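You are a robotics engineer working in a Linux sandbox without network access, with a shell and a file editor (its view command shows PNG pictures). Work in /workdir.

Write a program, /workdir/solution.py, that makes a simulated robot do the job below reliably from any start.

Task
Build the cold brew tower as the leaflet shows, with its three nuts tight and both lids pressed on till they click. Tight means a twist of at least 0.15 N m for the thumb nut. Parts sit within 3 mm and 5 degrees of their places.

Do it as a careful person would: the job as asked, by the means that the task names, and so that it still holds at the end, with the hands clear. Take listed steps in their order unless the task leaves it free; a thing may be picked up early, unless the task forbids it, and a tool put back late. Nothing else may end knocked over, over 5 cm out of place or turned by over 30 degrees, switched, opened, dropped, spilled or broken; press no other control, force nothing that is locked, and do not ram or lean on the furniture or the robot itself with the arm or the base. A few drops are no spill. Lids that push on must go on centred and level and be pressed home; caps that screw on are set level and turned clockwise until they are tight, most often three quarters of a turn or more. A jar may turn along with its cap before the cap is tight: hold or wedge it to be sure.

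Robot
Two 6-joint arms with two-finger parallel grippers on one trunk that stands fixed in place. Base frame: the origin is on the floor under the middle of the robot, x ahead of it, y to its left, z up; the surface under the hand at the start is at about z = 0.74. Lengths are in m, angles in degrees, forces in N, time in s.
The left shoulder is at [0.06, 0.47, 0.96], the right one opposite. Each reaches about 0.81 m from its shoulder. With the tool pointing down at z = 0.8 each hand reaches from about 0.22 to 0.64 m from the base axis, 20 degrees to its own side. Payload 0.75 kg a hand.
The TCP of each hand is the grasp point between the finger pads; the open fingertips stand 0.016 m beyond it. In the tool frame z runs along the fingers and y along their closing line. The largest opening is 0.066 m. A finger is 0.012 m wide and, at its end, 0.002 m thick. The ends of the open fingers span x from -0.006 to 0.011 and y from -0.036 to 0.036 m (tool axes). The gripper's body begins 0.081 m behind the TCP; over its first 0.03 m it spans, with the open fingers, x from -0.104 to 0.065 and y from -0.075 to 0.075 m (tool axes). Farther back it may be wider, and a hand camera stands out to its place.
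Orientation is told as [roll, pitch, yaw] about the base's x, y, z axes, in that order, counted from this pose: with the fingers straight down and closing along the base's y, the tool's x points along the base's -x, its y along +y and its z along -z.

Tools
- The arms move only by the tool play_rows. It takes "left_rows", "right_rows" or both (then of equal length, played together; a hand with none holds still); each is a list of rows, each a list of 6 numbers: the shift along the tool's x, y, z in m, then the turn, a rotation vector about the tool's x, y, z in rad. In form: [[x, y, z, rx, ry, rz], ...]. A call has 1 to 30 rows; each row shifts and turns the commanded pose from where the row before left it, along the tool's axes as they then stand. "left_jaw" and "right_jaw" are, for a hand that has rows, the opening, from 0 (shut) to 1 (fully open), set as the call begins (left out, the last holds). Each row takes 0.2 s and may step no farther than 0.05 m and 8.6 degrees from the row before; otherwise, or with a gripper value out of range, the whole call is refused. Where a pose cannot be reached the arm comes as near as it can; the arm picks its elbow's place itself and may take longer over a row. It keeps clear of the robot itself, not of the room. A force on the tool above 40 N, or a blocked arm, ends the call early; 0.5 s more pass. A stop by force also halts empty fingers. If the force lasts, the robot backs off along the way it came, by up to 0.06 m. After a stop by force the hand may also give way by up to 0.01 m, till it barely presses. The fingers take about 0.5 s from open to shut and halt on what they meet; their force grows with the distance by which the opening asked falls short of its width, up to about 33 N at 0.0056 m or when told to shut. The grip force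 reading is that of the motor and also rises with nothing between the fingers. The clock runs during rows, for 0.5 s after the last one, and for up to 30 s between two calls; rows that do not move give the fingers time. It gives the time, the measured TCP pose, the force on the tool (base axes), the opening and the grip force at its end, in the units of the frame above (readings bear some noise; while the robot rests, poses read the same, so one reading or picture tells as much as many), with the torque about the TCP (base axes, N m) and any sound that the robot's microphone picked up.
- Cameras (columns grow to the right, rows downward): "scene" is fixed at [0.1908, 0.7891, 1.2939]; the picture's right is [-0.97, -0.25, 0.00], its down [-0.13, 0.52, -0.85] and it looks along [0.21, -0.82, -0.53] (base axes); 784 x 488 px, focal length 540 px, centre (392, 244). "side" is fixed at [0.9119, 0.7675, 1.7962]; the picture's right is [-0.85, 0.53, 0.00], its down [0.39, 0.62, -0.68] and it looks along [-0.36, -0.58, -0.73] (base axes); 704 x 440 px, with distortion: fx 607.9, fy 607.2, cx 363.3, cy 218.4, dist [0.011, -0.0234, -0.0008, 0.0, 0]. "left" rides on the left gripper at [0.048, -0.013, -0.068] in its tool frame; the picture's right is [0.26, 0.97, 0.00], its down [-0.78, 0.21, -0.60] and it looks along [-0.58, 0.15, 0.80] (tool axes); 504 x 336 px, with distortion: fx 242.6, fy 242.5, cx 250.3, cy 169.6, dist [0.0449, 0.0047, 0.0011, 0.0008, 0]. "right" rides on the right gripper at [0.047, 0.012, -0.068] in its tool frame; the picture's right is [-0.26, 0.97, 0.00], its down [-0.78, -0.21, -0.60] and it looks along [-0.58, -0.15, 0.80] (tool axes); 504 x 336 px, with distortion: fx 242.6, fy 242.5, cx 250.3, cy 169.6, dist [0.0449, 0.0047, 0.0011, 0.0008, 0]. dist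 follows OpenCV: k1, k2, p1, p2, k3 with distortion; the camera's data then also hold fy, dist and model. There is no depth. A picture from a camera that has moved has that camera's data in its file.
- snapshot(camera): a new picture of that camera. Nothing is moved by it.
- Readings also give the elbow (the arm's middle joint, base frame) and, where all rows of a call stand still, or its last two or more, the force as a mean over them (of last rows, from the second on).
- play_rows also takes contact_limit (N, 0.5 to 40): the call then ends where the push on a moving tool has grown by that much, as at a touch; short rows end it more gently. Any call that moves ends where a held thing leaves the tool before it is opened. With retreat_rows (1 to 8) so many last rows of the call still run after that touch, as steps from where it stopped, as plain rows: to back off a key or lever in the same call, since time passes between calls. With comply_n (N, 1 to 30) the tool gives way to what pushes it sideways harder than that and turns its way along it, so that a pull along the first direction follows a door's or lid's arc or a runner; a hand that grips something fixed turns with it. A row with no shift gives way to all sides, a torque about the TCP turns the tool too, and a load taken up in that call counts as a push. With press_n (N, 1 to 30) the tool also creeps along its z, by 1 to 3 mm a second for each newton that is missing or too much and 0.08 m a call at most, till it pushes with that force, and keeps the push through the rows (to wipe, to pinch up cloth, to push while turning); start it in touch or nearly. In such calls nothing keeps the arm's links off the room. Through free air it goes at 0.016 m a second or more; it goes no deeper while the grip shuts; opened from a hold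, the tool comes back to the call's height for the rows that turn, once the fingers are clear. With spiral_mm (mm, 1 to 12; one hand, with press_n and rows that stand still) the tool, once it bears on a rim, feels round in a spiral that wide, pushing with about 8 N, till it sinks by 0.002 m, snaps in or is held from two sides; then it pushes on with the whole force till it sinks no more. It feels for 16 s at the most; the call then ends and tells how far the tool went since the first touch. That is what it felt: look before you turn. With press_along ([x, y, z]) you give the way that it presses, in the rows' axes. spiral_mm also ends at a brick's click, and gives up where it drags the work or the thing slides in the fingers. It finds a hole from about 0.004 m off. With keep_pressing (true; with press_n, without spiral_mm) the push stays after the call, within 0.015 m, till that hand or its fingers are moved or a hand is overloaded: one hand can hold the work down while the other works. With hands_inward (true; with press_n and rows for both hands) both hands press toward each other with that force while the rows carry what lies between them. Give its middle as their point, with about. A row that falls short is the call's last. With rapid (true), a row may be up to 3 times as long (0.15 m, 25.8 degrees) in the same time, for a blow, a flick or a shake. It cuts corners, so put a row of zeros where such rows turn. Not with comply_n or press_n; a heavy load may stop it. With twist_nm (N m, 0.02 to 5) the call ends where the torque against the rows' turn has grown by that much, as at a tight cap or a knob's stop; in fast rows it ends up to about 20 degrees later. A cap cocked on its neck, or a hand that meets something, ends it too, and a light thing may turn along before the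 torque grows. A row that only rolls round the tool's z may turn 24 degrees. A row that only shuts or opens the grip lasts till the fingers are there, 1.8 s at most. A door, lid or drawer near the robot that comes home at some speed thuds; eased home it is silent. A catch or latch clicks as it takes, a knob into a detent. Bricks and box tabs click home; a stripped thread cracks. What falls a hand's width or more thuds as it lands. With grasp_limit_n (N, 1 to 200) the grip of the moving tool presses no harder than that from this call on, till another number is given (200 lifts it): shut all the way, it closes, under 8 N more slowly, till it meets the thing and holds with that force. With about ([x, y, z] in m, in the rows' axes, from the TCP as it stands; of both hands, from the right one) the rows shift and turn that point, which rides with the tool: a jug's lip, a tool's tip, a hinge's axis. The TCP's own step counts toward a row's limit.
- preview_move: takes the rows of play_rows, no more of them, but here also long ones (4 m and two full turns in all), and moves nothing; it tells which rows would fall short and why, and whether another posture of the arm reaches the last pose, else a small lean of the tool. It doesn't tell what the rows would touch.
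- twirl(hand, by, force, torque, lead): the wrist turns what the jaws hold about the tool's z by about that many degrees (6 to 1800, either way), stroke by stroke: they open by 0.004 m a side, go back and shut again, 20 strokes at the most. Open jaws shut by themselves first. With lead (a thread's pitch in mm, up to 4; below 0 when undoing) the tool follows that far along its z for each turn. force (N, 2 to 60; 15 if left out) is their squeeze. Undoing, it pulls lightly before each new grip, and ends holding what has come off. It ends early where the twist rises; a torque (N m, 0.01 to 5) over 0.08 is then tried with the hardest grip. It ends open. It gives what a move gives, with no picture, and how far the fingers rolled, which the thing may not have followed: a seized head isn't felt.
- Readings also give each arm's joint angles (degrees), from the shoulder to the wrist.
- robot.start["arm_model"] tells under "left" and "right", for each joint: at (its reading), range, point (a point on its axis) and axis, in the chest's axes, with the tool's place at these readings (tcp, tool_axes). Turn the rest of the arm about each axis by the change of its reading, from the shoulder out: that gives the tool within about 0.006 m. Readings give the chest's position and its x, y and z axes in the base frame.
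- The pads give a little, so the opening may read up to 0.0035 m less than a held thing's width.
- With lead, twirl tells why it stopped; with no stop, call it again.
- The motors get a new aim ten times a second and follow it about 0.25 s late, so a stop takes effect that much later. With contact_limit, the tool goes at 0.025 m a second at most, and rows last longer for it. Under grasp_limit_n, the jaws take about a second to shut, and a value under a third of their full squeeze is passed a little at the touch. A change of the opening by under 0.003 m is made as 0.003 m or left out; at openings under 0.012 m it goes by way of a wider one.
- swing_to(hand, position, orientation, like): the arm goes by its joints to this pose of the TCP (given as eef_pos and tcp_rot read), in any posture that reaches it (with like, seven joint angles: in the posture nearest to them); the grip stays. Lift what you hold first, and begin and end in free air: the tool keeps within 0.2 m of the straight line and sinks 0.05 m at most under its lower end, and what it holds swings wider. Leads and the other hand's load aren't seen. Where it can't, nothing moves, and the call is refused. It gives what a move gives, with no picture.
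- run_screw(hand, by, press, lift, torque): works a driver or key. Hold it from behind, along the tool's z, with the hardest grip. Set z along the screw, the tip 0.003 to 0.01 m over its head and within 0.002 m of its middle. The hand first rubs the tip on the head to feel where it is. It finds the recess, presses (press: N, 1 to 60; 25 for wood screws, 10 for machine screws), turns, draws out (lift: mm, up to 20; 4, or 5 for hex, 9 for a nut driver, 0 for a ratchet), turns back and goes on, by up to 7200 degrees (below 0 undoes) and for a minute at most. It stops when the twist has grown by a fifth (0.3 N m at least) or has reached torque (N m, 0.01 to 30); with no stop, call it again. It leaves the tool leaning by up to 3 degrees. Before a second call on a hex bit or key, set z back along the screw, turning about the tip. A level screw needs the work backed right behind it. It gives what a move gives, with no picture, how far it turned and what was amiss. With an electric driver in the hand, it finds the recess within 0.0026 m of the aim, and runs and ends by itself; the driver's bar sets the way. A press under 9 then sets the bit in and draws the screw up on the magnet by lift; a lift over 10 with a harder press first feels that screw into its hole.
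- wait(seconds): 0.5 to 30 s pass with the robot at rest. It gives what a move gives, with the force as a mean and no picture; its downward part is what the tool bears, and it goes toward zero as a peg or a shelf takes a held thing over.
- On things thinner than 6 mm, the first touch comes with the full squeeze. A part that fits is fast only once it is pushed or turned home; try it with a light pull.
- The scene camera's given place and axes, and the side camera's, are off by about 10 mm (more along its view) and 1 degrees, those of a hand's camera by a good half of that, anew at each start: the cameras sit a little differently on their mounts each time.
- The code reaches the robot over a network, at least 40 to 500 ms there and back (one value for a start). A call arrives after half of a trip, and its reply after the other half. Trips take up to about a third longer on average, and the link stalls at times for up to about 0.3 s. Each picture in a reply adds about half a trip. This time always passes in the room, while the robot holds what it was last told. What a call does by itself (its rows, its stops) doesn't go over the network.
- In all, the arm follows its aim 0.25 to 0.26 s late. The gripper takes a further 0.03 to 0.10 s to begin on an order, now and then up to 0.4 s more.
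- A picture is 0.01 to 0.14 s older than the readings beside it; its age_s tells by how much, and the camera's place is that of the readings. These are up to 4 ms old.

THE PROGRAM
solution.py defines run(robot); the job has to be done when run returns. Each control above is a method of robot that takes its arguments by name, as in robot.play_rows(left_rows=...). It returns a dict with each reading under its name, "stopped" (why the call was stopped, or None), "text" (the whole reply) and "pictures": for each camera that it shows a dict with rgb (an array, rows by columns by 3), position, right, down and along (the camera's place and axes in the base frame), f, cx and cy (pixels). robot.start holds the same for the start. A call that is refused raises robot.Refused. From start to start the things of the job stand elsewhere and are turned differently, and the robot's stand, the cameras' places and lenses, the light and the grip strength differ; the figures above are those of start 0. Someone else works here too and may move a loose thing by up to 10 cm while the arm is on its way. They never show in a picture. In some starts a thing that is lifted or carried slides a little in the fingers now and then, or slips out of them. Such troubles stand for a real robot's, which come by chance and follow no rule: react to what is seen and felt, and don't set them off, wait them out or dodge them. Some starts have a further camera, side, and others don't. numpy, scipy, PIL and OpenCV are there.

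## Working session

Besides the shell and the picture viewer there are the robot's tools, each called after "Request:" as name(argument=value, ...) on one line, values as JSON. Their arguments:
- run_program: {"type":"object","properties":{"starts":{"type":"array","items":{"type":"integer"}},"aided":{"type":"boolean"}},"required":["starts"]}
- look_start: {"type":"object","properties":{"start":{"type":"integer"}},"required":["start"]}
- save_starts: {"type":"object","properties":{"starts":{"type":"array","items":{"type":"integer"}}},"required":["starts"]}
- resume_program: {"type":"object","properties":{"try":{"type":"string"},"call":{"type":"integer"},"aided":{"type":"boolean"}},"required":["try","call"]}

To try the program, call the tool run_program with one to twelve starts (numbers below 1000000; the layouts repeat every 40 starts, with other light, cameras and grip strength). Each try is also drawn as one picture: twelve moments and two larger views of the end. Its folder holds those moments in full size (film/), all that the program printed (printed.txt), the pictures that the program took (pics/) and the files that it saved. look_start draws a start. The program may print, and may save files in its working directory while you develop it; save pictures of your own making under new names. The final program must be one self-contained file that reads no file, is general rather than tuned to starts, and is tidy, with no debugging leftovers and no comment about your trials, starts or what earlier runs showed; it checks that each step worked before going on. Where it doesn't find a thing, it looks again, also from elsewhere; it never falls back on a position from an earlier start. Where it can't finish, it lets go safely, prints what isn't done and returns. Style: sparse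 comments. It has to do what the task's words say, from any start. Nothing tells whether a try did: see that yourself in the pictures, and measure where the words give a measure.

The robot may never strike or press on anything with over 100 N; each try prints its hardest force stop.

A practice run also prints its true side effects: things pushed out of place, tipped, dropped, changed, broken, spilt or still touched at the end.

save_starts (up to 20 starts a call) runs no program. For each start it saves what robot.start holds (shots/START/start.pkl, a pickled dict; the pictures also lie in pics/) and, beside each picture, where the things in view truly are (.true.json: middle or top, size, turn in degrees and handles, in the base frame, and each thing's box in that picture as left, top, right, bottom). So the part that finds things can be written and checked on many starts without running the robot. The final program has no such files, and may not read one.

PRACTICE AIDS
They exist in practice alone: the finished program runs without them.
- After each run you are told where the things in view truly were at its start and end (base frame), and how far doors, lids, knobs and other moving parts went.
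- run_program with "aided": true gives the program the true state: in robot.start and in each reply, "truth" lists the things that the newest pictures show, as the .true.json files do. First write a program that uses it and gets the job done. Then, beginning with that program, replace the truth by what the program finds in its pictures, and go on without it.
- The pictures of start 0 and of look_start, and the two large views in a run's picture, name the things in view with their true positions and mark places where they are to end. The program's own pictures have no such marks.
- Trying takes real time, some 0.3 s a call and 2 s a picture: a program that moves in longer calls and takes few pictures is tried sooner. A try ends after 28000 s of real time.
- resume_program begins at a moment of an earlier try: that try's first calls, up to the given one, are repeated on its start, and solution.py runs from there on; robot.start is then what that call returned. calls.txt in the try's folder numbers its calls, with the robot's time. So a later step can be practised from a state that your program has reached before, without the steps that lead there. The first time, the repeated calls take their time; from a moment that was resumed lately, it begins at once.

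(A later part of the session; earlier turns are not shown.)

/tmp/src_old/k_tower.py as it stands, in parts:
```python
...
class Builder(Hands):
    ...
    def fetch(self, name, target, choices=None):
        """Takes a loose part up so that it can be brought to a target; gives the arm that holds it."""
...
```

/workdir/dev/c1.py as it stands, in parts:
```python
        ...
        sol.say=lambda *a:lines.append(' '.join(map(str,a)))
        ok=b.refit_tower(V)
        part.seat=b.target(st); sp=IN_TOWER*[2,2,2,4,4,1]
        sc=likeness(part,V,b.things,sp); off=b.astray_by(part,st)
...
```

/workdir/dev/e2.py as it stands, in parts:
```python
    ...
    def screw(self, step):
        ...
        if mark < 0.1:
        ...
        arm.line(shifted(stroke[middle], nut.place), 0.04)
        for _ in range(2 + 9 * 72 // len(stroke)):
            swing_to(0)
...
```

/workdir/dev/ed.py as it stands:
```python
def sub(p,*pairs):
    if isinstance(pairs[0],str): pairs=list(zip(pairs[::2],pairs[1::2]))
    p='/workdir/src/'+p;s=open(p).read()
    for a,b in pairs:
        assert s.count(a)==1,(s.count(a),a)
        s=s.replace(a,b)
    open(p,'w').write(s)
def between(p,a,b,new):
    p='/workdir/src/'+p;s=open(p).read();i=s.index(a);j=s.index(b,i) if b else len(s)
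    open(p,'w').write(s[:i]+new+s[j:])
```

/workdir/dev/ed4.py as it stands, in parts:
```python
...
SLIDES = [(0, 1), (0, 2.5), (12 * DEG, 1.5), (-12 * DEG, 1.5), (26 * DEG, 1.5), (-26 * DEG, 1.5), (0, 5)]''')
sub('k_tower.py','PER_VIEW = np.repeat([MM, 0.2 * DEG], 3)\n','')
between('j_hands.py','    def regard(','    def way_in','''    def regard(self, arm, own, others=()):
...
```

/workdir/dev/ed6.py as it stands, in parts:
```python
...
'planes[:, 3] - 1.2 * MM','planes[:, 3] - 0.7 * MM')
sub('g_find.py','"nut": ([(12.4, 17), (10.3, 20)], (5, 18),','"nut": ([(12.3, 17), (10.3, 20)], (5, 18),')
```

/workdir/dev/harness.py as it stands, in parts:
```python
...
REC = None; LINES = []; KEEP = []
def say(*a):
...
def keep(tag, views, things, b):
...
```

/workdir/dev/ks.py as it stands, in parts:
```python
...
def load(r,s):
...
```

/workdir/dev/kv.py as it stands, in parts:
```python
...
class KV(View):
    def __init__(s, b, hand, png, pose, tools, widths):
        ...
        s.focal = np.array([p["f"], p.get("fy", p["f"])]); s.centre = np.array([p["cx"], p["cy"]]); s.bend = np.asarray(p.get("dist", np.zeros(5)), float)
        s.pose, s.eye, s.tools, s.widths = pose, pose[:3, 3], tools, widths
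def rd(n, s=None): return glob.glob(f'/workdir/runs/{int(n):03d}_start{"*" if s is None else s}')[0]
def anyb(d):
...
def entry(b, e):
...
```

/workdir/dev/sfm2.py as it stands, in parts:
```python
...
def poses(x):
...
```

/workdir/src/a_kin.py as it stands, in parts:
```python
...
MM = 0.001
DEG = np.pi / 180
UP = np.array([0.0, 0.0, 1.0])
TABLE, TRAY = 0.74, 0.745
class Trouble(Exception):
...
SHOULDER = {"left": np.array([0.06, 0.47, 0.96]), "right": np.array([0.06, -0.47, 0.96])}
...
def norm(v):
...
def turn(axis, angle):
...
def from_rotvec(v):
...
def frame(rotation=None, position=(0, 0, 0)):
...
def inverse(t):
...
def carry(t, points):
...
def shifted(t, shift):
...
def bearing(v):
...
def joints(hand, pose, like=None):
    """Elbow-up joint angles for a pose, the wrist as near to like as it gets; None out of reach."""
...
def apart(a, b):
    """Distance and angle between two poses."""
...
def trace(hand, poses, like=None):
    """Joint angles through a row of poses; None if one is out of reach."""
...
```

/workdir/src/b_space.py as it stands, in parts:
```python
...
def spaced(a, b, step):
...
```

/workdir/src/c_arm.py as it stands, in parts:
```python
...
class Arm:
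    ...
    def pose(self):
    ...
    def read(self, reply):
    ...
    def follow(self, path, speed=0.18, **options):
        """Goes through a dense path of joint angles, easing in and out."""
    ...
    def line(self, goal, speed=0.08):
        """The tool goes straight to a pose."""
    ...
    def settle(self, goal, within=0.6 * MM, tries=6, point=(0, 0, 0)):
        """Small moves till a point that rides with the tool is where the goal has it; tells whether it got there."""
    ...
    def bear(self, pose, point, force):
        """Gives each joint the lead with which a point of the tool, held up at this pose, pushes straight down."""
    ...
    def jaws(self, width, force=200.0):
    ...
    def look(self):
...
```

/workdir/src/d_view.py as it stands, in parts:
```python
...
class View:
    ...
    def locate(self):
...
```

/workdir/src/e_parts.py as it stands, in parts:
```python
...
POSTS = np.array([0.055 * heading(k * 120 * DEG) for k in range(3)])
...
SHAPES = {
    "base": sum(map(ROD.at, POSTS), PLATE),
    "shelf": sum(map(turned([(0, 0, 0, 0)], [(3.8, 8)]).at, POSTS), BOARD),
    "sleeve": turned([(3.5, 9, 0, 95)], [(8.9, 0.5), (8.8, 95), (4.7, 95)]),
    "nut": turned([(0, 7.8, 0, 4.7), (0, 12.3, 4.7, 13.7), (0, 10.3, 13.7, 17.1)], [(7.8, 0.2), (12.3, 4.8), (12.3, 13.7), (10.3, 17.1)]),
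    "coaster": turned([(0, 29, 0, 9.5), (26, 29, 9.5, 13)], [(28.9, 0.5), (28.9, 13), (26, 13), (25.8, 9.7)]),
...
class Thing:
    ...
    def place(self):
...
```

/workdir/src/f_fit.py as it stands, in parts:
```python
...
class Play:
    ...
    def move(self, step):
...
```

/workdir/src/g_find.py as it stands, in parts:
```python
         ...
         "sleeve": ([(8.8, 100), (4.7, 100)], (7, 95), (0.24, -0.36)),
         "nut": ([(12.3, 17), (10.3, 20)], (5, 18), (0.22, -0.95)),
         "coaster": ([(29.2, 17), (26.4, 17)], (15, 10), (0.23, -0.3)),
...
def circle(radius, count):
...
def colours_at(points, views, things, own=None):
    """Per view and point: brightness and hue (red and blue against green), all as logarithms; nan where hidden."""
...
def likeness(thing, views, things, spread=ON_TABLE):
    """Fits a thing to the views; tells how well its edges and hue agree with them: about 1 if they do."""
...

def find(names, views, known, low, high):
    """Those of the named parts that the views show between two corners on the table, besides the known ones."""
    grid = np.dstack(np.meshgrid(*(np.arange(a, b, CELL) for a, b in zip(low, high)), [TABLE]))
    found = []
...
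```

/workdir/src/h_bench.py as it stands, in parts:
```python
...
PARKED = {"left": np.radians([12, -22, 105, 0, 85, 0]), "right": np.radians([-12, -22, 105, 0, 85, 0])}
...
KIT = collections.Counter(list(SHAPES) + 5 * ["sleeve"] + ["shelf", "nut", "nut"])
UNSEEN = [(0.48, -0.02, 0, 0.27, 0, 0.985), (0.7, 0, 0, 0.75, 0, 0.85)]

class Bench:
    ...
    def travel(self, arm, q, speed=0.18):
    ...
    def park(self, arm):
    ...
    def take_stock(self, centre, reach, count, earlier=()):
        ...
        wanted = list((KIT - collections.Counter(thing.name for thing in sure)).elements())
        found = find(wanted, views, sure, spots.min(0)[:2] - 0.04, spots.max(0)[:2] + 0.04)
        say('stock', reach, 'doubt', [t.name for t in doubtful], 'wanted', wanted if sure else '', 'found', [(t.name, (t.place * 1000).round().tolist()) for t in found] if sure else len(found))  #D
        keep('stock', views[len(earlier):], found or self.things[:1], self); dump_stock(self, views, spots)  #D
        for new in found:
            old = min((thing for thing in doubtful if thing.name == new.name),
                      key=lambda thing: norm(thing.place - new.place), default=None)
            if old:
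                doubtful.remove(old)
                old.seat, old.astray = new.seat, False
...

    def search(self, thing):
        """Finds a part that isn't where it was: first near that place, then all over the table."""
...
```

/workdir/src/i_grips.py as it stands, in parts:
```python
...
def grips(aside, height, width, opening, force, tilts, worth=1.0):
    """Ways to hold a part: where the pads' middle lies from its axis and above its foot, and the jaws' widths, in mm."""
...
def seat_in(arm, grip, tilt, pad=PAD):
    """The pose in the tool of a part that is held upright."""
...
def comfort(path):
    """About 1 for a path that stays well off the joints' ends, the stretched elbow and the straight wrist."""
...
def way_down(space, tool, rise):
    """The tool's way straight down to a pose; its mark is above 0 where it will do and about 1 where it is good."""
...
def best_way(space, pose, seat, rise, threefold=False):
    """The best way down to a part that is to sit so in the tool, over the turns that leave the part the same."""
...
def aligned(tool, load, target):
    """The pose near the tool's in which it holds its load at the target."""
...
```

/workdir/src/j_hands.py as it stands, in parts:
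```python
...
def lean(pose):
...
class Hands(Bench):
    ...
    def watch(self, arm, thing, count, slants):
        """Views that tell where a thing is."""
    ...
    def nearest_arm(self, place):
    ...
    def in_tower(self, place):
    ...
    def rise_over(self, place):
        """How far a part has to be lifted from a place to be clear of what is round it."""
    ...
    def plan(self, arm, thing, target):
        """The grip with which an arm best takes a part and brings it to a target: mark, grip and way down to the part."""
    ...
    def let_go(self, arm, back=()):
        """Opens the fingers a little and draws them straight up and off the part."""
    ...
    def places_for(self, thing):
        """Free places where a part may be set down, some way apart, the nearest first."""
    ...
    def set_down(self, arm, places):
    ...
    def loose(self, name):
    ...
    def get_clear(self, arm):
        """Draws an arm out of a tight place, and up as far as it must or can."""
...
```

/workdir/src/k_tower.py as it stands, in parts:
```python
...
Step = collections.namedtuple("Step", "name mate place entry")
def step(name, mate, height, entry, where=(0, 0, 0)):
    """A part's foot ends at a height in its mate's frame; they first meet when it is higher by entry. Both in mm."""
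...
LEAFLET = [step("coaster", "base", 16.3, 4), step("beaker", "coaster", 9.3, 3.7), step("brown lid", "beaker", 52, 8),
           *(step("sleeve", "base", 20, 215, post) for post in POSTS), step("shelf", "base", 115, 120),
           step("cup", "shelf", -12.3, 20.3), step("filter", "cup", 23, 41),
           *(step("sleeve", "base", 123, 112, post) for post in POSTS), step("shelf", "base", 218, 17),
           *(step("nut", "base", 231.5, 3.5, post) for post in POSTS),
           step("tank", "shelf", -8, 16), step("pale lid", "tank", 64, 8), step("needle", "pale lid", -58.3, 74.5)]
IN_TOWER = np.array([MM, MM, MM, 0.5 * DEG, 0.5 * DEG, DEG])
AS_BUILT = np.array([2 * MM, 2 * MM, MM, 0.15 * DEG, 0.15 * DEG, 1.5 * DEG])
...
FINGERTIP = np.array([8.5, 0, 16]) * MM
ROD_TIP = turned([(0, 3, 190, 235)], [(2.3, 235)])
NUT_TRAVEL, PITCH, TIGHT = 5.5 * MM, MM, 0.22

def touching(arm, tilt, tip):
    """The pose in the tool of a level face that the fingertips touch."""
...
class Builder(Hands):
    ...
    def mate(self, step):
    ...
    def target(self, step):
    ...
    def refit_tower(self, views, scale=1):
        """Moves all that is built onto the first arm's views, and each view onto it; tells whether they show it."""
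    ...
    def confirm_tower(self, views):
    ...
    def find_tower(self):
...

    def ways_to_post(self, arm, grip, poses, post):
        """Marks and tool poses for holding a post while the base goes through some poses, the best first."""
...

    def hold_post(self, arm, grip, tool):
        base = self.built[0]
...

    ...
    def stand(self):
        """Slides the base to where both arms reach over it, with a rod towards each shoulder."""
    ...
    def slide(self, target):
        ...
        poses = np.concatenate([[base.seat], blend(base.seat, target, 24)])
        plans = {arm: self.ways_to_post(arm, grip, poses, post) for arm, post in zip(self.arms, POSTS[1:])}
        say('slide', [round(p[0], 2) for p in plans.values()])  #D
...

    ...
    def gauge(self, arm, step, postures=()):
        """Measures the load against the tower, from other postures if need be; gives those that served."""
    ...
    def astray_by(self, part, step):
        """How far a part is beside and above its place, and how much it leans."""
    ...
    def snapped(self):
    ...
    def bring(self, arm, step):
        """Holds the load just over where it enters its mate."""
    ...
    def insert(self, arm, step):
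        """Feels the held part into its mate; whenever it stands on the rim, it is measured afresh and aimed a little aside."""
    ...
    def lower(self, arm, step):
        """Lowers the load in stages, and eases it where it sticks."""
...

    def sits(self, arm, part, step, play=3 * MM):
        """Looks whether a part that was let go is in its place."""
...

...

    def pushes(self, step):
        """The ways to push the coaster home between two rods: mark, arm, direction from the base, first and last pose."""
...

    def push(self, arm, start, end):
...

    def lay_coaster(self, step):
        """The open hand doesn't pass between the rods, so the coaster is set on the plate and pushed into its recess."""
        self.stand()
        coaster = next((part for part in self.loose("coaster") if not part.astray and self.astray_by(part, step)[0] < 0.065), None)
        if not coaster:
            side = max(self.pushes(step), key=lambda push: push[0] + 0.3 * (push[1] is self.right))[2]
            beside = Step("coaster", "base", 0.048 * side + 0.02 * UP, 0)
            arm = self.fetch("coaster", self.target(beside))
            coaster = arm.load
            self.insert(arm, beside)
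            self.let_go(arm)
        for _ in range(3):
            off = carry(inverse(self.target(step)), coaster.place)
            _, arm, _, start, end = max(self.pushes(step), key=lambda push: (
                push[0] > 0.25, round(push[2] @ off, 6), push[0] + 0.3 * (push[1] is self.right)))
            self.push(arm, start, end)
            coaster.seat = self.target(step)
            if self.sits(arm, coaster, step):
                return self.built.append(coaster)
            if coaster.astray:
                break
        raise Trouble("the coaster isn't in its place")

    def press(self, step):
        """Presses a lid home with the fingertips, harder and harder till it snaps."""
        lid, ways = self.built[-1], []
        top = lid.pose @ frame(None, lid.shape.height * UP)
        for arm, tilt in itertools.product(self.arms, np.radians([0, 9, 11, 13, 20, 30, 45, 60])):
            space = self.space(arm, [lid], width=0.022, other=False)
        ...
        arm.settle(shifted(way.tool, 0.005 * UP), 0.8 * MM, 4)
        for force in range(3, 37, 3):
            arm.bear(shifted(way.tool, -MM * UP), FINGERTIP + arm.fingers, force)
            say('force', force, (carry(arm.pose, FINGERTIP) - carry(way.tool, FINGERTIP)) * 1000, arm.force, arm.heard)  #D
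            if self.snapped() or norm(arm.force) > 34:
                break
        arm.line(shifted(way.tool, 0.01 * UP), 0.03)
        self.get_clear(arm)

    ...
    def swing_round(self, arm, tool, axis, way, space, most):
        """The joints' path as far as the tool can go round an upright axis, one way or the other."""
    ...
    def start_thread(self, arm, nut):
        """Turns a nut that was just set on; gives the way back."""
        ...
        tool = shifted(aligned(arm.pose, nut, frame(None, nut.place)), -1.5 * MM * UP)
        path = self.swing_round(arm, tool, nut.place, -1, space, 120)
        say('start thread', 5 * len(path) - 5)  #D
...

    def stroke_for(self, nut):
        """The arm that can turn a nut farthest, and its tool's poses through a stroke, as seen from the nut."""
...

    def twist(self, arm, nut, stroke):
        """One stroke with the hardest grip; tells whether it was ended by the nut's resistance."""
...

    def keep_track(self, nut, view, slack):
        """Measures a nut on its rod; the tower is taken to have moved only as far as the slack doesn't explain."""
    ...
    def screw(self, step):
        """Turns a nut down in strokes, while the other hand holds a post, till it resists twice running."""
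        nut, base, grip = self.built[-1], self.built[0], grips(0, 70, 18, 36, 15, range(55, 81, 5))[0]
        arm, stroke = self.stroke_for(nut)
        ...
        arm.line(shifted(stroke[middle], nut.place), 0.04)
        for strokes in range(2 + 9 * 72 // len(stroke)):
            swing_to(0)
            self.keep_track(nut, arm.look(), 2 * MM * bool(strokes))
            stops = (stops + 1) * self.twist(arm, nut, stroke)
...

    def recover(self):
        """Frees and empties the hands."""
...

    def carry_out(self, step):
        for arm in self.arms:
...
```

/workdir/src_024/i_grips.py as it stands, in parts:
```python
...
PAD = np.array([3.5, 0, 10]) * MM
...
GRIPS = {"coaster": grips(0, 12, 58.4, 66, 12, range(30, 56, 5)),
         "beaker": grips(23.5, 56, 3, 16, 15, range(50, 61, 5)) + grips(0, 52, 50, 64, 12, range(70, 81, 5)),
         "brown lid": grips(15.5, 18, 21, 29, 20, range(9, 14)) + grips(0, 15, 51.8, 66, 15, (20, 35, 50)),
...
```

```bash
cd /workdir/dev; python3 - <<'F'
s=open('kv.py').read()
s=s.replace("        s.pose, s.eye, s.tools, s.widths = pose, pose[:3, 3], tools, widths\n","        s.pose, s.eye, s.tools, s.widths = pose, pose[:3, 3], tools, widths; s.first = pose, tools\n    def locate(s): s.pose, s.tools = s.first; s.eye = s.pose[:3, 3]\n")
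open('kv.py','w').write(s)
s=open('c1.py').read()
s=s.replace("        ok=b.refit_tower(V)\n","""        rng=np.random.default_rng(e[0]); c=b.built[0].seat
        m=c@frame(turn(2,rng.normal()*DEG),rng.normal(size=3)*[2*MM,2*MM,MM])@inverse(c)
        for t in b.built: t.seat=m@t.seat
        m=c@frame(from_rotvec(rng.normal(size=3)*.2*DEG),rng.normal(size=3)*2*MM)@inverse(c)
        for v in V:
            if v.arm is not V[0].arm: v.move(m); v.first=v.pose,v.tools
        ok=b.refit_tower(V)
""")
open('c1.py','w').write(s)
F
export OMP_NUM_THREADS=1; (python3 c1.py 53,54,56,57,58,59,62 > /tmp/c1a.txt & python3 c1.py 55,60,61 > /tmp/c1b.txt; wait); cat /tmp/c1a.txt /tmp/c1b.txt | sort -k3,3 -s
```

```text
53 [247 beaker 2 True 0.68 old 0.39 like 0.63 [ 0.7 -1.3  1.1] | neg brown lid 0.2
54 [309 beaker 2 True 0.78 old 0.43 like 0.82 [ 1.3 -0.1  0.3] | neg brown lid 0.21
56 [392 beaker 2 True 0.82 old 0.48 like 0.69 [ 2.  -0.5  0.8] | neg brown lid 0.15
58 [463 beaker 2 True 0.75 old 0.44 like 0.59 [ 0.9 -0.3  0.8] | neg brown lid 0.19
59 [310 beaker 2 True 0.76 old 0.45 like 0.7 [ 1.6 -2.   0.4] | neg brown lid 0.17
62 [306 beaker 2 True 0.77 old 0.48 like 0.84 [1.  0.  1.1] | neg brown lid 0.11
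55 [267 beaker 2 True 0.81 old 0.48 like 0.81 [ 1.9 -0.5  0.8] | neg brown lid 0.19
60 [279 beaker 2 True 0.73 old 0.47 like 0.89 [1.  1.4 0.1] | neg brown lid 0.15
61 [254 beaker 2 True 0.8 old 0.46 like 0.78 [1.7 1.2 0.3] | neg brown lid 0.27
53 [352 brown lid 2 True 0.83 old 0.78 like 1.03 [1.3 1.2 1.1] | neg sleeve 0.0
54 [374 brown lid 2 True 0.83 old 0.82 like 1.03 [0.5 1.  0.8] | neg sleeve 0.0
56 [569 brown lid 2 True 0.82 old 0.84 like 1.12 [1.  0.5 0.7] | neg sleeve 0.19
58 [518 brown lid 2 True 0.82 old 0.78 like 1.14 [1.7 1.2 0.5] | neg sleeve 0.0
59 [365 brown lid 2 True 0.79 old 0.86 like 1.16 [ 1.3 -0.3  0.6] | neg sleeve 0.0
62 [396 brown lid 2 True 0.84 old 0.81 like 1.09 [1.9 1.2 0.5] | neg sleeve 0.19
55 [319 brown lid 2 True 0.82 old 0.87 like 1.09 [0.6 1.7 0.9] | neg sleeve 0.0
60 [334 brown lid 2 True 0.8 old 0.79 like 1.07 [0.6 0.7 0.9] | neg sleeve 0.0
61 [313 brown lid 2 True 0.86 old 0.84 like 1.05 [0.8 0.8 0.5] | neg sleeve 0.0
53 [196 coaster 2 True 0.88 old 0.55 like 0.74 [ 0.9 -1.3  1.3] | neg beaker 0.16
54 [249 coaster 2 True 0.9 old 0.57 like 0.79 [ 0.8 -0.9  0.7] | neg beaker 0.41
56 [301 coaster 2 True 0.92 old 0.65 like 0.88 [ 0.5 -0.5  0.3] | neg beaker 0.21
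57 [192 coaster 2 True 0.9 old 0.39 like 0.45 [1.6 2.  2.1] | neg beaker 0.47
57 [199 coaster 4 True 0.9 old 0.42 like 0.48 [2.  2.2 2.3] | neg beaker 0.36
58 [409 coaster 2 True 0.85 old 0.55 like 0.78 [ 0.7 -1.5  1.9] | neg beaker 0.39
59 [227 coaster 2 True 0.91 old 0.62 like 0.76 [ 0.7 -0.7  0.4] | neg beaker 0.4
62 [240 coaster 2 True 0.89 old 0.54 like 0.75 [ 0.8 -1.2  1.5] | neg beaker 0.22
55 [213 coaster 2 True 0.88 old 0.63 like 0.88 [ 1.1 -0.6  0.3] | neg beaker 0.42
60 [226 coaster 2 True 0.91 old 0.62 like 0.86 [ 0.7 -1.2  1.3] | neg beaker 0.32
61 [196 coaster 2 True 0.91 old 0.62 like 0.83 [ 1.  -0.6  0.5] | neg beaker 0.21
53 [794 cup 2 True 0.71 old 0.61 like 1.4 [0.7 0.1 0.6] | neg filter 0.33
55 [812 cup 2 True 0.83 old 0.59 like 1.3 [1.4 0.1 0.2] | neg filter 0.3
60 [825 cup 2 True 0.78 old 0.6 like 1.11 [0.8 0.  0.7] | neg filter 0.29
61 [734 cup 2 True 0.82 old 0.62 like 1.27 [0.8 0.1 0.3] | neg filter 0.3
53 [839 filter 2 True 0.81 old 0.72 like 1.03 [ 1.  -1.8  0.7] | neg sleeve 0.13
55 [863 filter 2 True 0.84 old 0.88 like 1.12 [ 1.9 -0.7  0.3] | neg sleeve 0.13
60 [875 filter 2 True 0.8 old 0.83 like 1.19 [ 1.1 -1.5  0.9] | neg sleeve 0.19
61 [783 filter 2 True 0.85 old 0.86 like 1.15 [ 0.7 -0.8  0.5] | neg sleeve 0.0
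60 [1995 needle 2 True 0.54 old 0.6 like 0.85 [ 1.9 -0.3  0.5] | neg False None
55 [1248 nut 2 True 0.72 old 0.74 like 0.63 [ 0.3 -0.1  0.4] | neg nut 0.08
55 [1363 nut 2 True 0.68 old 0.72 like 0.64 [ 0.8 -6.1  0.5] | neg nut 0.0
55 [1551 nut 2 True 0.8 old 0.76 like 0.67 [ 0.5 -0.6  0.5] | neg nut 0.0
60 [1214 nut 2 True 0.73 old 0.88 like 0.98 [ 1.  -0.1  0.9] | neg nut 0.0
60 [1383 nut 2 True 0.77 old 0.77 like 0.67 [ 2.3 -6.   1.2] | neg nut 0.0
60 [1461 nut 2 True 0.71 old 0.83 like 0.71 [1.5 0.1 0.9] | neg nut 0.0
60 [1575 nut 2 True 0.71 old 0.77 like 0.55 [ 1.9 -5.7  1.2] | neg nut 0.0
60 [1634 nut 2 True 0.75 old 0.72 like 0.7 [ 0.6 -0.1  0.7] | neg tank 0.05
60 [1741 nut 2 True 0.75 old 0.43 like 0.84 [ 1.3 -5.7  0.9] | neg tank 0.1
60 [1746 nut 4 True 0.75 old 0.8 like 0.81 [ 1.6 -6.2  1.4] | neg tank 0.15
61 [1092 nut 2 True 0.72 old 0.72 like 0.37 [0.3 0.3 0.5] | neg nut 0.05
61 [1196 nut 2 True 0.71 old 0.74 like 0.87 [ 3.2 -5.5  0.4] | neg nut 0.0
61 [1311 nut 2 True 0.8 old 0.81 like 0.87 [0.6 0.1 0.5] | neg nut 0.05
60 [1935 pale lid 2 True 0.74 old 0.81 like 1.18 [0.8 0.  1. ] | neg needle 0.07
53 [722 shelf 2 True 0.83 old 0.73 like 0.99 [1.7 0.9 0.6] | neg cup 0.35
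56 [905 shelf 2 True 0.73 old 0.37 like 0.08 [ 3.2 -3.2  2.1] | neg cup 0.26
56 [912 shelf 4 True 0.71 old 0.35 like 0.05 [0.7 0.9 2.1] | neg cup 0.18
56 [992 shelf 2 True 0.72 old 0.28 like 0.07 [0.5 0.5 0.2] | neg cup 0.19
56 [1002 shelf 4 True 0.7 old 0.3 like 0.07 [0.6 2.2 1.4] | neg cup 0.26
55 [736 shelf 2 True 0.86 old 0.82 like 1.09 [0.8 0.7 0.6] | neg cup 0.54
55 [1198 shelf 2 True 0.75 old 0.52 like 1.15 [0.5 0.3 0.4] | neg nut 0.0
60 [764 shelf 2 True 0.75 old 0.68 like 0.98 [ 1.4 -0.2  0.4] | neg cup 0.32
60 [772 shelf 4 True 0.79 old 0.64 like 0.92 [0.5 1.1 0.4] | neg cup 0.31
60 [1160 shelf 2 True 0.64 old 0.63 like 0.68 [ 2.5 -0.1  1.1] | neg nut 0.0
61 [680 shelf 2 True 0.83 old 0.94 like 1.2 [0.3 1.1 0.5] | neg cup 0.45
61 [1042 shelf 2 True 0.75 old 0.91 like 1.26 [0.7 0.5 0.3] | neg nut 0.07
53 [421 sleeve 2 True 0.63 old 0.93 like 1.14 [0.3 1.1 0.1] | neg sleeve 0.0
53 [476 sleeve 2 True 0.75 old 0.9 like 1.12 [0.7 1.  0.1] | neg sleeve 0.13
53 [532 sleeve 2 True 0.74 old 0.86 like 1.19 [0.7 0.8 0.1] | neg shelf 0.08
53 [904 sleeve 2 True 0.65 old 0.89 like 1.19 [2.7 0.9 0.3] | neg sleeve 0.0
53 [955 sleeve 2 True 0.76 old 0.89 like 1.17 [ 1.  -0.3  0.2] | neg sleeve 0.0
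53 [1020 sleeve 2 True 0.69 old 0.86 like 1.11 [ 0.4 -0.3  0.3] | neg shelf 0.0
54 [531 sleeve 2 True 0.74 old 0.91 like 0.95 [0.5 0.  1. ] | neg sleeve 0.0
54 [586 sleeve 2 True 0.82 old 0.89 like 1.12 [0.8 0.4 0.1] | neg sleeve 0.0
54 [656 sleeve 2 True 0.76 old 0.9 like 1.29 [0.7 0.3 0.1] | neg shelf 0.08
56 [636 sleeve 2 True 0.77 old 0.95 like 1.13 [0.5 1.6 0.3] | neg sleeve 0.0
56 [743 sleeve 2 True 0.76 old 0.94 like 1.31 [0.2 0.1 0.6] | neg sleeve 0.0
56 [797 sleeve 2 True 0.69 old 0.93 like 1.24 [1.  0.5 0.4] | neg shelf 0.08
58 [603 sleeve 2 True 0.77 old 0.0 like 0.0 [0. 0. 0.] | neg sleeve 0.0
58 [608 sleeve 4 True 0.71 old 0.28 like 0.0 [5.  1.5 1.3] | neg sleeve 0.0
58 [619 sleeve 2 True 0.66 old 0.29 like 0.0 [4.2 0.6 1.8] | neg sleeve 0.0
58 [624 sleeve 4 True 0.69 old 0.41 like 0.08 [6.2 1.5 0.9] | neg sleeve 0.0
58 [705 sleeve 2 True 0.74 old 0.31 like 0.14 [5.9 1.  0.8] | neg sleeve 0.0
58 [712 sleeve 4 True 0.72 old 0.37 like 0.09 [6.4 1.1 2.1] | neg sleeve 0.0
58 [797 sleeve 2 True 0.76 old 0.37 like 0.0 [3.9 1.4 3. ] | neg sleeve 0.5
58 [802 sleeve 4 True 0.74 old 0.41 like 0.1 [ 5.8 -0.2  1.4] | neg sleeve 0.24
58 [884 sleeve 2 True 0.77 old 0.39 like 0.14 [5.4 0.3 0.9] | neg sleeve 0.0
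58 [892 sleeve 4 True 0.71 old 0.46 like 0.11 [6.7 2.4 1.8] | neg sleeve 0.14
58 [980 sleeve 2 True 0.68 old 0.41 like 0.12 [3.9 1.6 1.6] | neg sleeve 0.0
58 [984 sleeve 4 True 0.69 old 0.48 like 0.15 [6.  1.  0.4] | neg sleeve 0.0
59 [427 sleeve 2 True 0.74 old 0.9 like 1.17 [0.5 1.2 0.5] | neg sleeve 0.0
59 [633 sleeve 2 True 0.64 old 0.91 like 1.08 [0.7 1.1 0.1] | neg sleeve 0.0
59 [688 sleeve 2 True 0.64 old 0.84 like 1.12 [1.  0.7 1.1] | neg shelf 0.24
55 [386 sleeve 2 True 0.78 old 0.93 like 1.21 [0.8 0.3 0.3] | neg sleeve 0.0
55 [450 sleeve 2 True 0.85 old 0.92 like 1.26 [0.5 0.5 0.1] | neg sleeve 0.17
55 [545 sleeve 2 True 0.81 old 0.95 like 1.29 [0.6 0.2 0.1] | neg shelf 0.11
55 [939 sleeve 2 True 0.7 old 0.97 like 1.1 [0.6 0.4 0.7] | neg sleeve 0.0
55 [987 sleeve 2 True 0.79 old 0.89 like 1.09 [ 0.8 -0.1  0.1] | neg sleeve 0.09
55 [1063 sleeve 2 True 0.79 old 0.82 like 0.83 [ 0.5 -0.3  0.2] | neg shelf 0.1
60 [405 sleeve 2 True 0.76 old 0.93 like 1.22 [0.8 0.3 0.1] | neg sleeve 0.0
60 [455 sleeve 2 True 0.79 old 0.93 like 1.21 [0.8 0.1 0.1] | neg sleeve 0.33
60 [520 sleeve 2 True 0.79 old 0.95 like 1.24 [0.5 0.4 0.1] | neg shelf 0.07
60 [925 sleeve 2 True 0.73 old 0.86 like 1.04 [1.3 2.  0.5] | neg sleeve 0.0
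60 [975 sleeve 2 True 0.7 old 0.84 like 0.9 [0.8 1.2 0.2] | neg sleeve 0.0
60 [1086 sleeve 2 True 0.67 old 0.9 like 1.24 [ 1.9 -1.7  0.5] | neg shelf 0.07
61 [376 sleeve 2 True 0.8 old 0.98 like 1.18 [0.8 0.4 0.1] | neg sleeve 0.0
61 [428 sleeve 2 True 0.81 old 0.96 like 1.18 [0.1 0.6 0.2] | neg sleeve 0.29
61 [477 sleeve 2 True 0.76 old 0.95 like 1.3 [0.5 0.7 0.1] | neg shelf 0.12
61 [829 sleeve 2 True 0.76 old 0.84 like 1.13 [0.2 1.3 0.2] | neg sleeve 0.0
61 [876 sleeve 2 True 0.81 old 0.87 like 1.14 [1.9 0.2 0.5] | neg sleeve 0.0
61 [952 sleeve 2 True 0.78 old 0.91 like 1.08 [0.8 0.8 0.2] | neg shelf 0.0
60 [1856 tank 2 True 0.76 old 0.55 like 1.14 [ 0.2 -0.1  0.3] | neg pale lid 0.28
```

```bash
cd /workdir/dev; cat > c2.py <<'F'
from c1 import *
for s in ('55','60','61'):
    b,K,L=load('24',s)
    for e in K:
        if e[1] not in('check','inspect') or e[3][0][0]!='nut': continue
        V,T,O=entry(b,e); t=T[0]
        out=[]
        for r,z in ((5,18),(7,17.1),(12.3,9)):
            c=colours_at(carry(t.pose,circle(r*MM,16)+z*MM*UP),V,T+O,t); out.append(np.nanmedian(c.reshape(-1,3),0))
        print(s,e[1],*out)
F
python3 c2.py
```

```text
55 inspect [-0.66  0.22 -0.84] [-0.68  0.22 -0.87] [-1.49 -0.09 -1.25]
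55 check [-0.62  0.19 -0.67] [-0.6   0.19 -0.76] [-1.04  0.35 -1.39]
55 check [-0.53  0.19 -0.69] [-0.54  0.2  -0.8 ] [-0.94  0.35 -1.49]
55 inspect [-0.66  0.22 -0.92] [-0.69  0.22 -0.91] [-2.42  0.27 -1.28]
55 inspect [-0.42  0.2  -0.87] [-0.48  0.21 -0.88] [-1.43 -0.12 -1.09]
55 check [-0.23  0.16 -0.65] [-0.23  0.19 -0.77] [-0.91  0.32 -1.32]
60 inspect [-0.51  0.22 -0.88] [-0.48  0.22 -0.91] [-2.5   0.26 -1.07]
60 check [-0.86  0.22 -0.88] [-0.79  0.22 -0.87] [-1.01  0.34 -1.22]
60 check [-0.57  0.19 -0.66] [-0.36  0.2  -0.67] [-0.95  0.36 -1.5 ]
60 inspect [-0.56  0.23 -0.95] [-0.52  0.23 -0.94] [-2.39  0.23 -0.78]
60 check [-0.68  0.19 -0.67] [-0.62  0.2  -0.78] [-1.24  0.3  -1.28]
60 check [-0.52  0.2  -0.64] [-0.54  0.21 -0.7 ] [-1.06  0.32 -1.29]
60 inspect [-0.56  0.21 -0.8 ] [-0.6   0.22 -0.78] [-2.39  0.26 -1.16]
60 check [-0.99  0.24 -0.91] [-0.71  0.23 -0.88] [-1.19  0.31 -1.33]
60 check [-0.6   0.22 -0.84] [-0.6   0.22 -0.87] [-1.1   0.33 -1.62]
60 check [-0.84  0.22 -0.84] [-0.76  0.22 -0.83] [-1.07  0.33 -1.42]
61 inspect [-0.83  0.24 -1.  ] [-0.86  0.24 -1.01] [-1.65 -0.07 -1.25]
61 check [-0.76  0.18 -0.46] [-0.67  0.2  -0.53] [-1.04  0.32 -1.23]
61 check [-0.77  0.22 -0.74] [-0.7   0.22 -0.77] [-0.92  0.39 -1.56]
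61 inspect [-0.59  0.23 -0.94] [-0.49  0.23 -0.94] [-2.69  0.32 -1.04]
61 check [-0.79  0.2  -0.84] [-0.75  0.21 -0.86] [-1.41  0.36 -1.69]
```

```bash
cd /workdir/dev; python3 - <<'F'
from ed import *
sub('g_find.py','(5, 18), (0.22, -0.95))','(7, 17.1), (0.22, -0.82))')
between('k_tower.py','    def sits(','    def pushes(','''    def hangs(self, part, step, views):
        """Looks for a part all along its way in; tells whether it is there."""
        guesses = []
        for height in spaced(0.006, step.entry + 0.006, 0.009):
            part.seat = shifted(self.target(step), height * UP)
            guesses.append((likeness(part, views, self.things, IN_TOWER * [1, 1, 2, 1.5, 1.5, 1]), part.seat))
        score, seat = max(guesses, key=lambda guess: guess[0])
        part.seat = seat if score > 0.7 else self.target(step)
        say('hangs', round(score, 2), (seat[:3, 3] - self.target(step)[:3, 3]) * 1000, np.degrees(lean(seat)))  #D
        return score > 0.7

    def sits(self, arm, part, step, play=3 * MM):
        """Looks whether a part that was let go is in its place."""
        slants, views = (20, 40, 55) if part.name == "filter" else (45, 60, 75), []
        part.seat, part.astray = self.target(step), False
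        for watcher, count in ((arm.partner, 1), (arm, 1), (arm, 2)):
            views += self.watch(watcher, part, count, slants)
            if watcher is arm:
                self.confirm_tower(views)
                part.seat = self.target(step)
                score = likeness(part, views, self.things, IN_TOWER)
                beside, above, slant = self.astray_by(part, step)
                off = inverse(self.target(step)) @ part.pose; say('CHECK', part.name, round(score, 2), off[:3, 3] * 1000, np.degrees(off[:2, 2])); keep('check', views, [part, self.mate(step)], self)  #D
                if score > 0.55 and beside < (3.3 if step.name == "coaster" else 4.5) * MM and above < play and slant < 3 * DEG:
                    shift = (part.place - self.target(step)[:3, 3]) * [1, 1, 0]
                    part.seat = shifted(self.target(step), shift * min(1, 1.5 * MM / (beside + 1e-9)))
                    return True
        part.astray = score < 0.55 and not self.hangs(part, step, views)
        return False

    def placed(self, step):
        """The part of a step, if it already sits in its place."""
        for part in self.loose(step.name):
            if not part.holder and self.astray_by(part, step)[0] < 0.012 and self.sits(self.nearest_arm(part.place), part, step):
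                return part

    def add(self, step):
        part = self.placed(step)
        if not part:
            arm = self.fetch(step.name, self.target(step))
            part = arm.load
            self.insert(arm, step)
            self.lower(arm, step)
            self.let_go(arm, self.start_thread(arm, part) if step.name == "nut" else ())
            if not self.sits(arm, part, step):
                raise Trouble(f"the {part.name} isn't in its place")
        self.built.append(part)

''')
sub('k_tower.py','IN_TOWER = np.array([MM, MM, MM, 0.5 * DEG, 0.5 * DEG, DEG])','IN_TOWER = np.array([2 * MM, 2 * MM, 2 * MM, 2 * DEG, 2 * DEG, DEG])')
between('k_tower.py','    def lay_coaster(','    def press(','''    def lay_coaster(self, step):
        """The open hand doesn't pass between the rods, so the coaster is set on the plate and pushed into its recess."""
        if not any(part.holder or self.in_tower(part.place) for part in self.loose("coaster")):
            self.stand()
        for part in self.loose("coaster"):
            if part.astray:
                self.search(part)
        coaster = next((part for part in self.loose("coaster") if not part.holder and self.in_tower(part.place)), None)
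        if not coaster:
            side = max(self.pushes(step), key=lambda push: push[0] + 0.3 * (push[1] is self.right))[2]
            beside = Step("coaster", "base", 0.048 * side + 0.02 * UP, 0)
            arm = self.fetch("coaster", self.target(beside))
            coaster = arm.load
            self.bring(arm, beside)
            self.gauge(arm, beside)
            tool = aligned(arm.pose, coaster, self.target(beside))
            arm.settle(shifted(tool, 0.005 * UP), MM, 3, PAD)
            arm.line(tool, 0.025)
            self.let_go(arm)
        off = carry(inverse(self.target(step)), coaster.place)
        _, arm, _, start, end = max(self.pushes(step), key=lambda push: (
            round(push[2] @ off, 6), push[0] + 0.3 * (push[1] is self.right and push[0] > 0.25)))
        self.push(arm, start, end)
        if not self.sits(arm, coaster, step):
            raise Trouble("the coaster isn't in its place")
        self.built.append(coaster)

''')
between('k_tower.py','''        top = lid.pose @ frame''','        for force in range','''        top = frame(None, lid.shape.height * UP)
        for arm, tilt in itertools.product(self.arms, np.radians([0, 9, 11, 13, 20, 30, 45, 60])):
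            space = self.space(arm, [lid], width=0.022, other=False)
            way = best_way(space, lid.pose @ top, touching(arm, tilt, FINGERTIP), self.rise_over((lid.pose @ top)[:3, 3]))
            ways.append((min(way.mark, 0.5) + 0.5 * np.cos(tilt) + 0.05 * way.mark, way, arm))
        _, way, arm = max(ways, key=lambda entry: entry[0])
        say('press', arm.hand, round(way.mark, 2), round(np.degrees(np.arccos(-way.tool[2, 2]))))  #D
        if way.mark < 0.05:
            raise Trouble(f"no way to press the {lid.name}")
        tool = inverse(lid.pose) @ way.tool
        self.park(arm.partner)
        arm.jaws(0.022)
        self.travel(arm, way.path[0])
        self.confirm_tower([arm.look()])
        tool = lid.pose @ tool
        arm.line(shifted(tool, (arm.pose[2, 3] - tool[2, 3]) * UP))
        arm.line(shifted(tool, 0.008 * UP))
        arm.settle(shifted(tool, 0.005 * UP), 0.8 * MM, 4)
''')
sub('k_tower.py','arm.bear(shifted(way.tool, -MM * UP)','arm.bear(shifted(tool, -MM * UP)','carry(way.tool, FINGERTIP))','carry(tool, FINGERTIP))','arm.line(shifted(way.tool, 0.01 * UP), 0.03)','arm.line(shifted(tool, 0.01 * UP), 0.03)',
'path = self.swing_round(arm, tool, nut.place, -1, space, 120)','path = self.swing_round(arm, tool, nut.place, -1, space, 45)')
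F
grep -n "def close" -A14 /workdir/src/k_tower.py
```

```text
403:    def close(self, step):
404-        self.add(step)
405-        try:
406-            if not self.snapped():
407-                self.press(step)
408-        finally:
409-            lid = self.built.pop()
410-        if not self.snapped():
411-            raise Trouble(f"the {lid.name} doesn't snap on")
412-        self.built.append(lid)
413-
414-    def swing_round(self, arm, tool, axis, way, space, most):
415-        """The joints' path as far as the tool can go round an upright axis, one way or the other."""
416-        path, back = [joints(arm.hand, tool, arm.q if arm.load else None)], shifted(tool, -axis)
417-        while path[0] is not None and 5 * len(path) <= most:
```

```bash
cd /workdir/dev; python3 - <<'F'
from ed import *
sub('k_tower.py','''        part.astray = score < 0.55 and not self.hangs(part, step, views)
        return False
''','''        if self.snapped():
            part.seat = self.target(step)
            return True
        part.astray = score < 0.55 and not self.hangs(part, step, views)
        return False
''')
between('k_tower.py','    def ways_to_post(','    def hold_post(','''    def way_to_post(self, arm, grip, poses, post):
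        """The mark and the tool's poses of the best way to hold a post while the base goes through some poses."""
        base, start, spaces, options = self.built[0], self.built[0].seat, [], []
        for base.seat in (poses[0], poses[-1]):
            spaces.append(self.space(arm, width=grip.opening, other=len(poses) == 1))
        base.seat = start
        for tilt, swing in itertools.product(grip.tilts, range(-80, 81, 10)):
            places = carry(poses, post[None])[:, 0]
            tools = frame(turn(2, bearing(places[0] - SHOULDER[arm.hand]) + swing * DEG), places) @ inverse(seat_in(arm, grip, tilt))
            before = tools[0] @ frame(None, -0.04 * UP)
            path = trace(arm.hand, [before, *tools])
            if path is not None:
                ends = (way_down(space, tool, 0.0).mark for space, tool in zip([spaces[0], *spaces], [before, *tools[[0, -1]]]))
                options.append((min(comfort(path), *ends) - abs(swing) / 400, tools))
        return max(options, key=lambda option: option[0], default=(0, None))

''')
sub('k_tower.py','self.ways_to_post(arm, grip, poses, post) for arm','self.way_to_post(arm, grip, poses, post) for arm')
between('k_tower.py','    def stroke_for(','    def twist(','''    def stroke_for(self, arm, nut):
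        """The worth of an arm's best stroke on a nut, and its tool's poses, as seen from the nut."""
        options, space = [(0, None)], self.space(arm, self.built, width=0.04, other=False)
        for tilt in np.radians([0, 4, 8, 12, 16, 22, 30, 40]):
            tool = frame(turn(2, bearing(nut.place - SHOULDER[arm.hand]))) @ inverse(seat_in(arm, GRIPS["nut"][0], tilt))
            back, on = (5 * len(self.swing_round(arm, shifted(tool, nut.place), nut.place, way, space, 105)) - 10 for way in (1, -1))
            angles = np.radians(np.arange(back, -on - 1, -5))
            stroke = frame(turn(2, angles), np.outer(angles - back * DEG, UP) * PITCH / (2 * np.pi)) @ tool
            if min(back, on) >= 0 and len(stroke) >= 8 and way_down(space, shifted(stroke[len(stroke) // 2], nut.place), OVER_NUT).mark > 0.15:
                options.append(((back + on) / (1 + 2 * tilt), stroke))
        return max(options, key=lambda option: option[0])

    def plan_screwing(self, nut):
        """The arm that turns a nut and its stroke, and the grip and pose with which the other holds another post."""
        base, plans = self.built[0], []
        posts = [post for post in POSTS if norm((carry(base.seat, post) - nut.place)[:2]) > 0.02]
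        for arm in self.arms:
            worth, stroke = self.stroke_for(arm, nut)
            arm.ahead = list(shifted(stroke[::4], nut.place)) if worth else []
            for grip, post in itertools.product(POST_GRIPS, posts) if worth else ():
                mark, tools = self.way_to_post(arm.partner, grip, base.seat[None], post)
                if mark > 0.12:
                    plans.append((worth * min(0.3 + mark, 1) * grip.worth, arm, stroke, grip, tools[0]))
                    say('  hold', arm.hand, round(worth), 5 * len(stroke), round(grip.height, 2), round(mark, 2)) if not REC else 0  #D
            arm.ahead = []
        if not plans:
            raise Trouble("no way to turn the nut and hold the tower")
        return max(plans, key=lambda plan: plan[0])[1:]

''')
between('k_tower.py','''        nut, base, grip = self.built[-1]''','''        for strokes in range''','''        nut, stops = self.built[-1], 0
        for arm in self.arms:
            self.park(arm)
        arm, stroke, grip, hold = self.plan_screwing(nut)
        helper, middle = arm.partner, len(stroke) // 2

        def swing_to(index):
            here = np.argmin([apart(arm.pose, pose)[1] for pose in stroke])
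            arm.follow(trace(arm.hand, shifted(stroke[spaced(here, index, 1).round().astype(int)], nut.place), arm.q))

        say('screw', arm.hand, round(np.degrees(np.arccos(-stroke[0][2, 2]))), 5 * len(stroke), 'hold', grip.height)  #D
        self.hold_post(helper, grip, hold)
        arm.jaws(0.04)
        self.travel(arm, joints(arm.hand, shifted(stroke[middle], nut.place + OVER_NUT * UP)))
        self.keep_track(nut, arm.look(), 0.0)
        arm.line(shifted(stroke[middle], nut.place), 0.04)
''')
sub('k_tower.py','NUT_TRAVEL, PITCH, TIGHT = 5.5 * MM, MM, 0.22','''NUT_TRAVEL, OVER_NUT, PITCH, TIGHT = 5.5 * MM, 26 * MM, MM, 0.22
POST_GRIPS = grips(0, 70, 18, 34, 15, range(55, 86, 10)) + grips(0, 190, 18, 34, 15, (70, 80, 90), 0.7)''',
'self.keep_track(nut, arm.look(), 2 * MM * bool(strokes))','self.keep_track(nut, arm.look(), 2 * MM)',
'for strokes in range(2 + 9 * 72 // len(stroke)):','for _ in range(2 + 9 * 72 // len(stroke)):')
between('k_tower.py','    def recover(','    def carry_out(','''    def recover(self, keep=False):
        """Frees the hands, and empties them unless they may keep what they hold."""
        self.unseen = []
        for arm in self.arms:
            if not arm.load and arm.width < 0.03:
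                arm.jaws(arm.width + 0.016)
            self.get_clear(arm)
        for arm in self.arms:
            if not arm.load:
                self.park(arm)
        for arm in self.arms:
            if arm.load and not keep:
                self.set_down(arm, [arm.load.home] * (arm.load.home is not None) + self.places_for(arm.load))

    def persist(self, action, *arguments):
        """Does something, and after a mishap sets things right and does it again."""
        trouble = None
        for attempt in range(8):
            try:
                if attempt:
                    self.recover(attempt % 3 and not isinstance(trouble, Awkward))
                    if self.built:
                        self.find_tower()
                return action(*arguments)
            except Exception as error:
                say('TROUBLE', repr(error) if isinstance(error, Trouble) else _tb.format_exc())  #D
                trouble = error
        raise Trouble(trouble)

''')
between('h_bench.py','        found = find(wanted, views, sure',"        say('stock'",'''        found = find(wanted, views, sure, spots.min(0)[:2] - 0.04, spots.max(0)[:2] + 0.04)
        for board in self.built:
            lost = list((collections.Counter(wanted) - collections.Counter(thing.name for thing in found)).elements())
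            if doubtful and board.name in FLOORS:
                level = board.place[2] + FLOORS[board.name]
                found += find(lost, views, [thing for thing in sure if abs(thing.place[2] - level) < 0.006],
                              board.place[:2] - 0.08, board.place[:2] + 0.08, level)
''')
sub('h_bench.py','UNSEEN = [','FLOORS = {"base": 0.02, "shelf": 0.008}\nUNSEEN = [')
sub('g_find.py','def find(names, views, known, low, high):','def find(names, views, known, low, high, level=TABLE + 3 * MM):',
'between two corners on the table, besides','between two corners at a level, besides',
'zip(low, high)), [TABLE]))','zip(low, high)), [level - 3 * MM]))')
F
cat > /workdir/dev/n1.py <<'F'
from ks import *
sol.say=lambda *a:0
b=ld(24,'cp_13',60)
for t in b.things: t.shape=SHAPES[t.name]; t.covers=set(); t.home=None
for a in b.arms: a.snags=[]; a.reading=PARKED[a.hand]-a.offset
base=b.built[0]; nuts=b.loose('nut'); b.things=list(b.built); B=list(b.built)
def moveto(x,y,yaw):
    m=frame(turn(2,yaw*DEG),[x,y,base.place[2]])@inverse(base.seat)
    for t in B: t.seat=m@t.seat
for x,y,yaw in eval(sys.argv[1]):
    moveto(x*MM,y*MM,yaw); b.built=list(B); b.things=list(B); out=[]
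    for st,nut in zip(LEAFLET[13:16],nuts):
        tg=b.target(st); put=[]
        for arm in b.arms:
            there=b.space(arm,[],width=.032,other=False)
            put.append(max(best_way(there,tg,seat_in(arm,GRIPS['nut'][0],t),b.rise_over(tg[:3,3])).mark for t in GRIPS['nut'][0].tilts))
        nut.seat=tg; b.built.append(nut); b.things.append(nut); t0=time.time()
        try:
            arm,stroke,grip,hold=b.plan_screwing(nut); r=f'{arm.hand[0]} t{np.degrees(np.arccos(-stroke[0][2,2])):.0f} {5*len(stroke)} h{grip.height*1000:.0f} m{way_down(b.space(arm.partner,width=.034),hold,0).mark:.2f}'
        except Trouble as e: r='NONE'
        out.append(f'put {put[0]:.1f} {put[1]:.1f} {r:22s} {time.time()-t0:.0f}s')
    print(x,y,yaw,' | '.join(out),flush=True)
F
export OMP_NUM_THREADS=1; (python3 n1.py "[(335,-20,0),(370,-20,0),(335,-70,0),(370,-70,0),(400,-20,0),(335,-20,8),(335,30,0)]" > /tmp/a.txt & python3 n1.py "[(335,-125,0),(370,-125,0),(350,-100,-8),(350,-100,8),(400,-100,0),(370,-20,-8),(335,-160,0)]" >/tmp/b.txt; wait); cat /tmp/a.txt /tmp/b.txt
```

```text
335 -20 0 put 1.1 1.2 r t8 145 h70 m0.96     5s | put 1.3 1.2 l t0 205 h70 m0.97     5s | put 1.1 1.3 r t0 205 h70 m0.96     4s
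370 -20 0 put 1.0 1.1 r t22 130 h70 m0.93    3s | put 1.2 1.1 l t0 205 h70 m0.89     4s | put 1.0 1.3 r t0 205 h70 m0.93     4s
335 -70 0 put 1.0 1.3 r t0 205 h70 m0.95     4s | put 1.2 1.3 l t4 180 h70 m0.96     4s | put 1.0 1.3 r t0 205 h70 m0.95     4s
370 -70 0 put 1.0 1.2 r t0 205 h70 m0.93     4s | put 1.1 1.2 l t16 140 h70 m0.88    3s | put 1.0 1.3 r t0 205 h70 m0.93     4s
400 -20 0 put 1.0 1.1 r t30 120 h70 m0.92    3s | put 1.2 1.1 l t4 205 h70 m0.88     4s | put 1.0 1.3 r t0 205 h70 m0.92     4s
335 -20 8 put 1.1 1.2 r t12 135 h70 m0.98    4s | put 1.3 1.2 l t0 205 h70 m1.02     5s | put 1.1 1.3 r t0 205 h70 m0.81     5s
335 30 0 put 1.2 1.1 l t4 190 h70 m1.02     4s | put 1.3 1.1 l t0 205 h70 m1.02     4s | put 1.2 1.2 r t0 205 h70 m0.95     4s
335 -125 0 put 1.0 1.3 r t0 205 h70 m0.95     3s | put 1.1 1.3 r t0 205 h70 m0.22     3s | put 1.0 1.3 r t0 205 h70 m0.95     2s
370 -125 0 put 1.0 1.3 r t0 205 h70 m0.94     2s | put 1.0 1.3 l t30 100 h70 m0.88    3s | put 1.0 1.3 r t0 205 h70 m0.94     2s
350 -100 -8 put 1.0 1.3 r t0 205 h70 m0.92     3s | put 1.1 1.3 l t22 120 h70 m0.90    3s | put 1.0 1.3 r t0 205 h70 m0.92     4s
350 -100 8 put 1.0 1.3 r t0 205 h70 m0.97     4s | put 1.1 1.3 r t0 205 h70 m0.55     3s | put 1.0 1.3 r t0 205 h70 m0.97     4s
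400 -100 0 put 1.0 1.2 r t0 205 h70 m0.93     2s | put 1.0 1.2 l t40 125 h70 m0.87    3s | put 1.0 1.3 r t0 205 h70 m0.93     2s
370 -20 -8 put 1.0 1.1 r t12 115 h70 m0.92    3s | put 1.2 1.1 l t0 205 h70 m1.03     4s | put 1.1 1.3 r t0 205 h70 m0.92     4s
335 -160 0 put 1.0 1.3 r t0 205 h70 m0.96     2s | put 1.0 1.3 l t40 105 h70 m0.96    2s | put 0.8 1.3 r t0 205 h70 m0.96     2s
```

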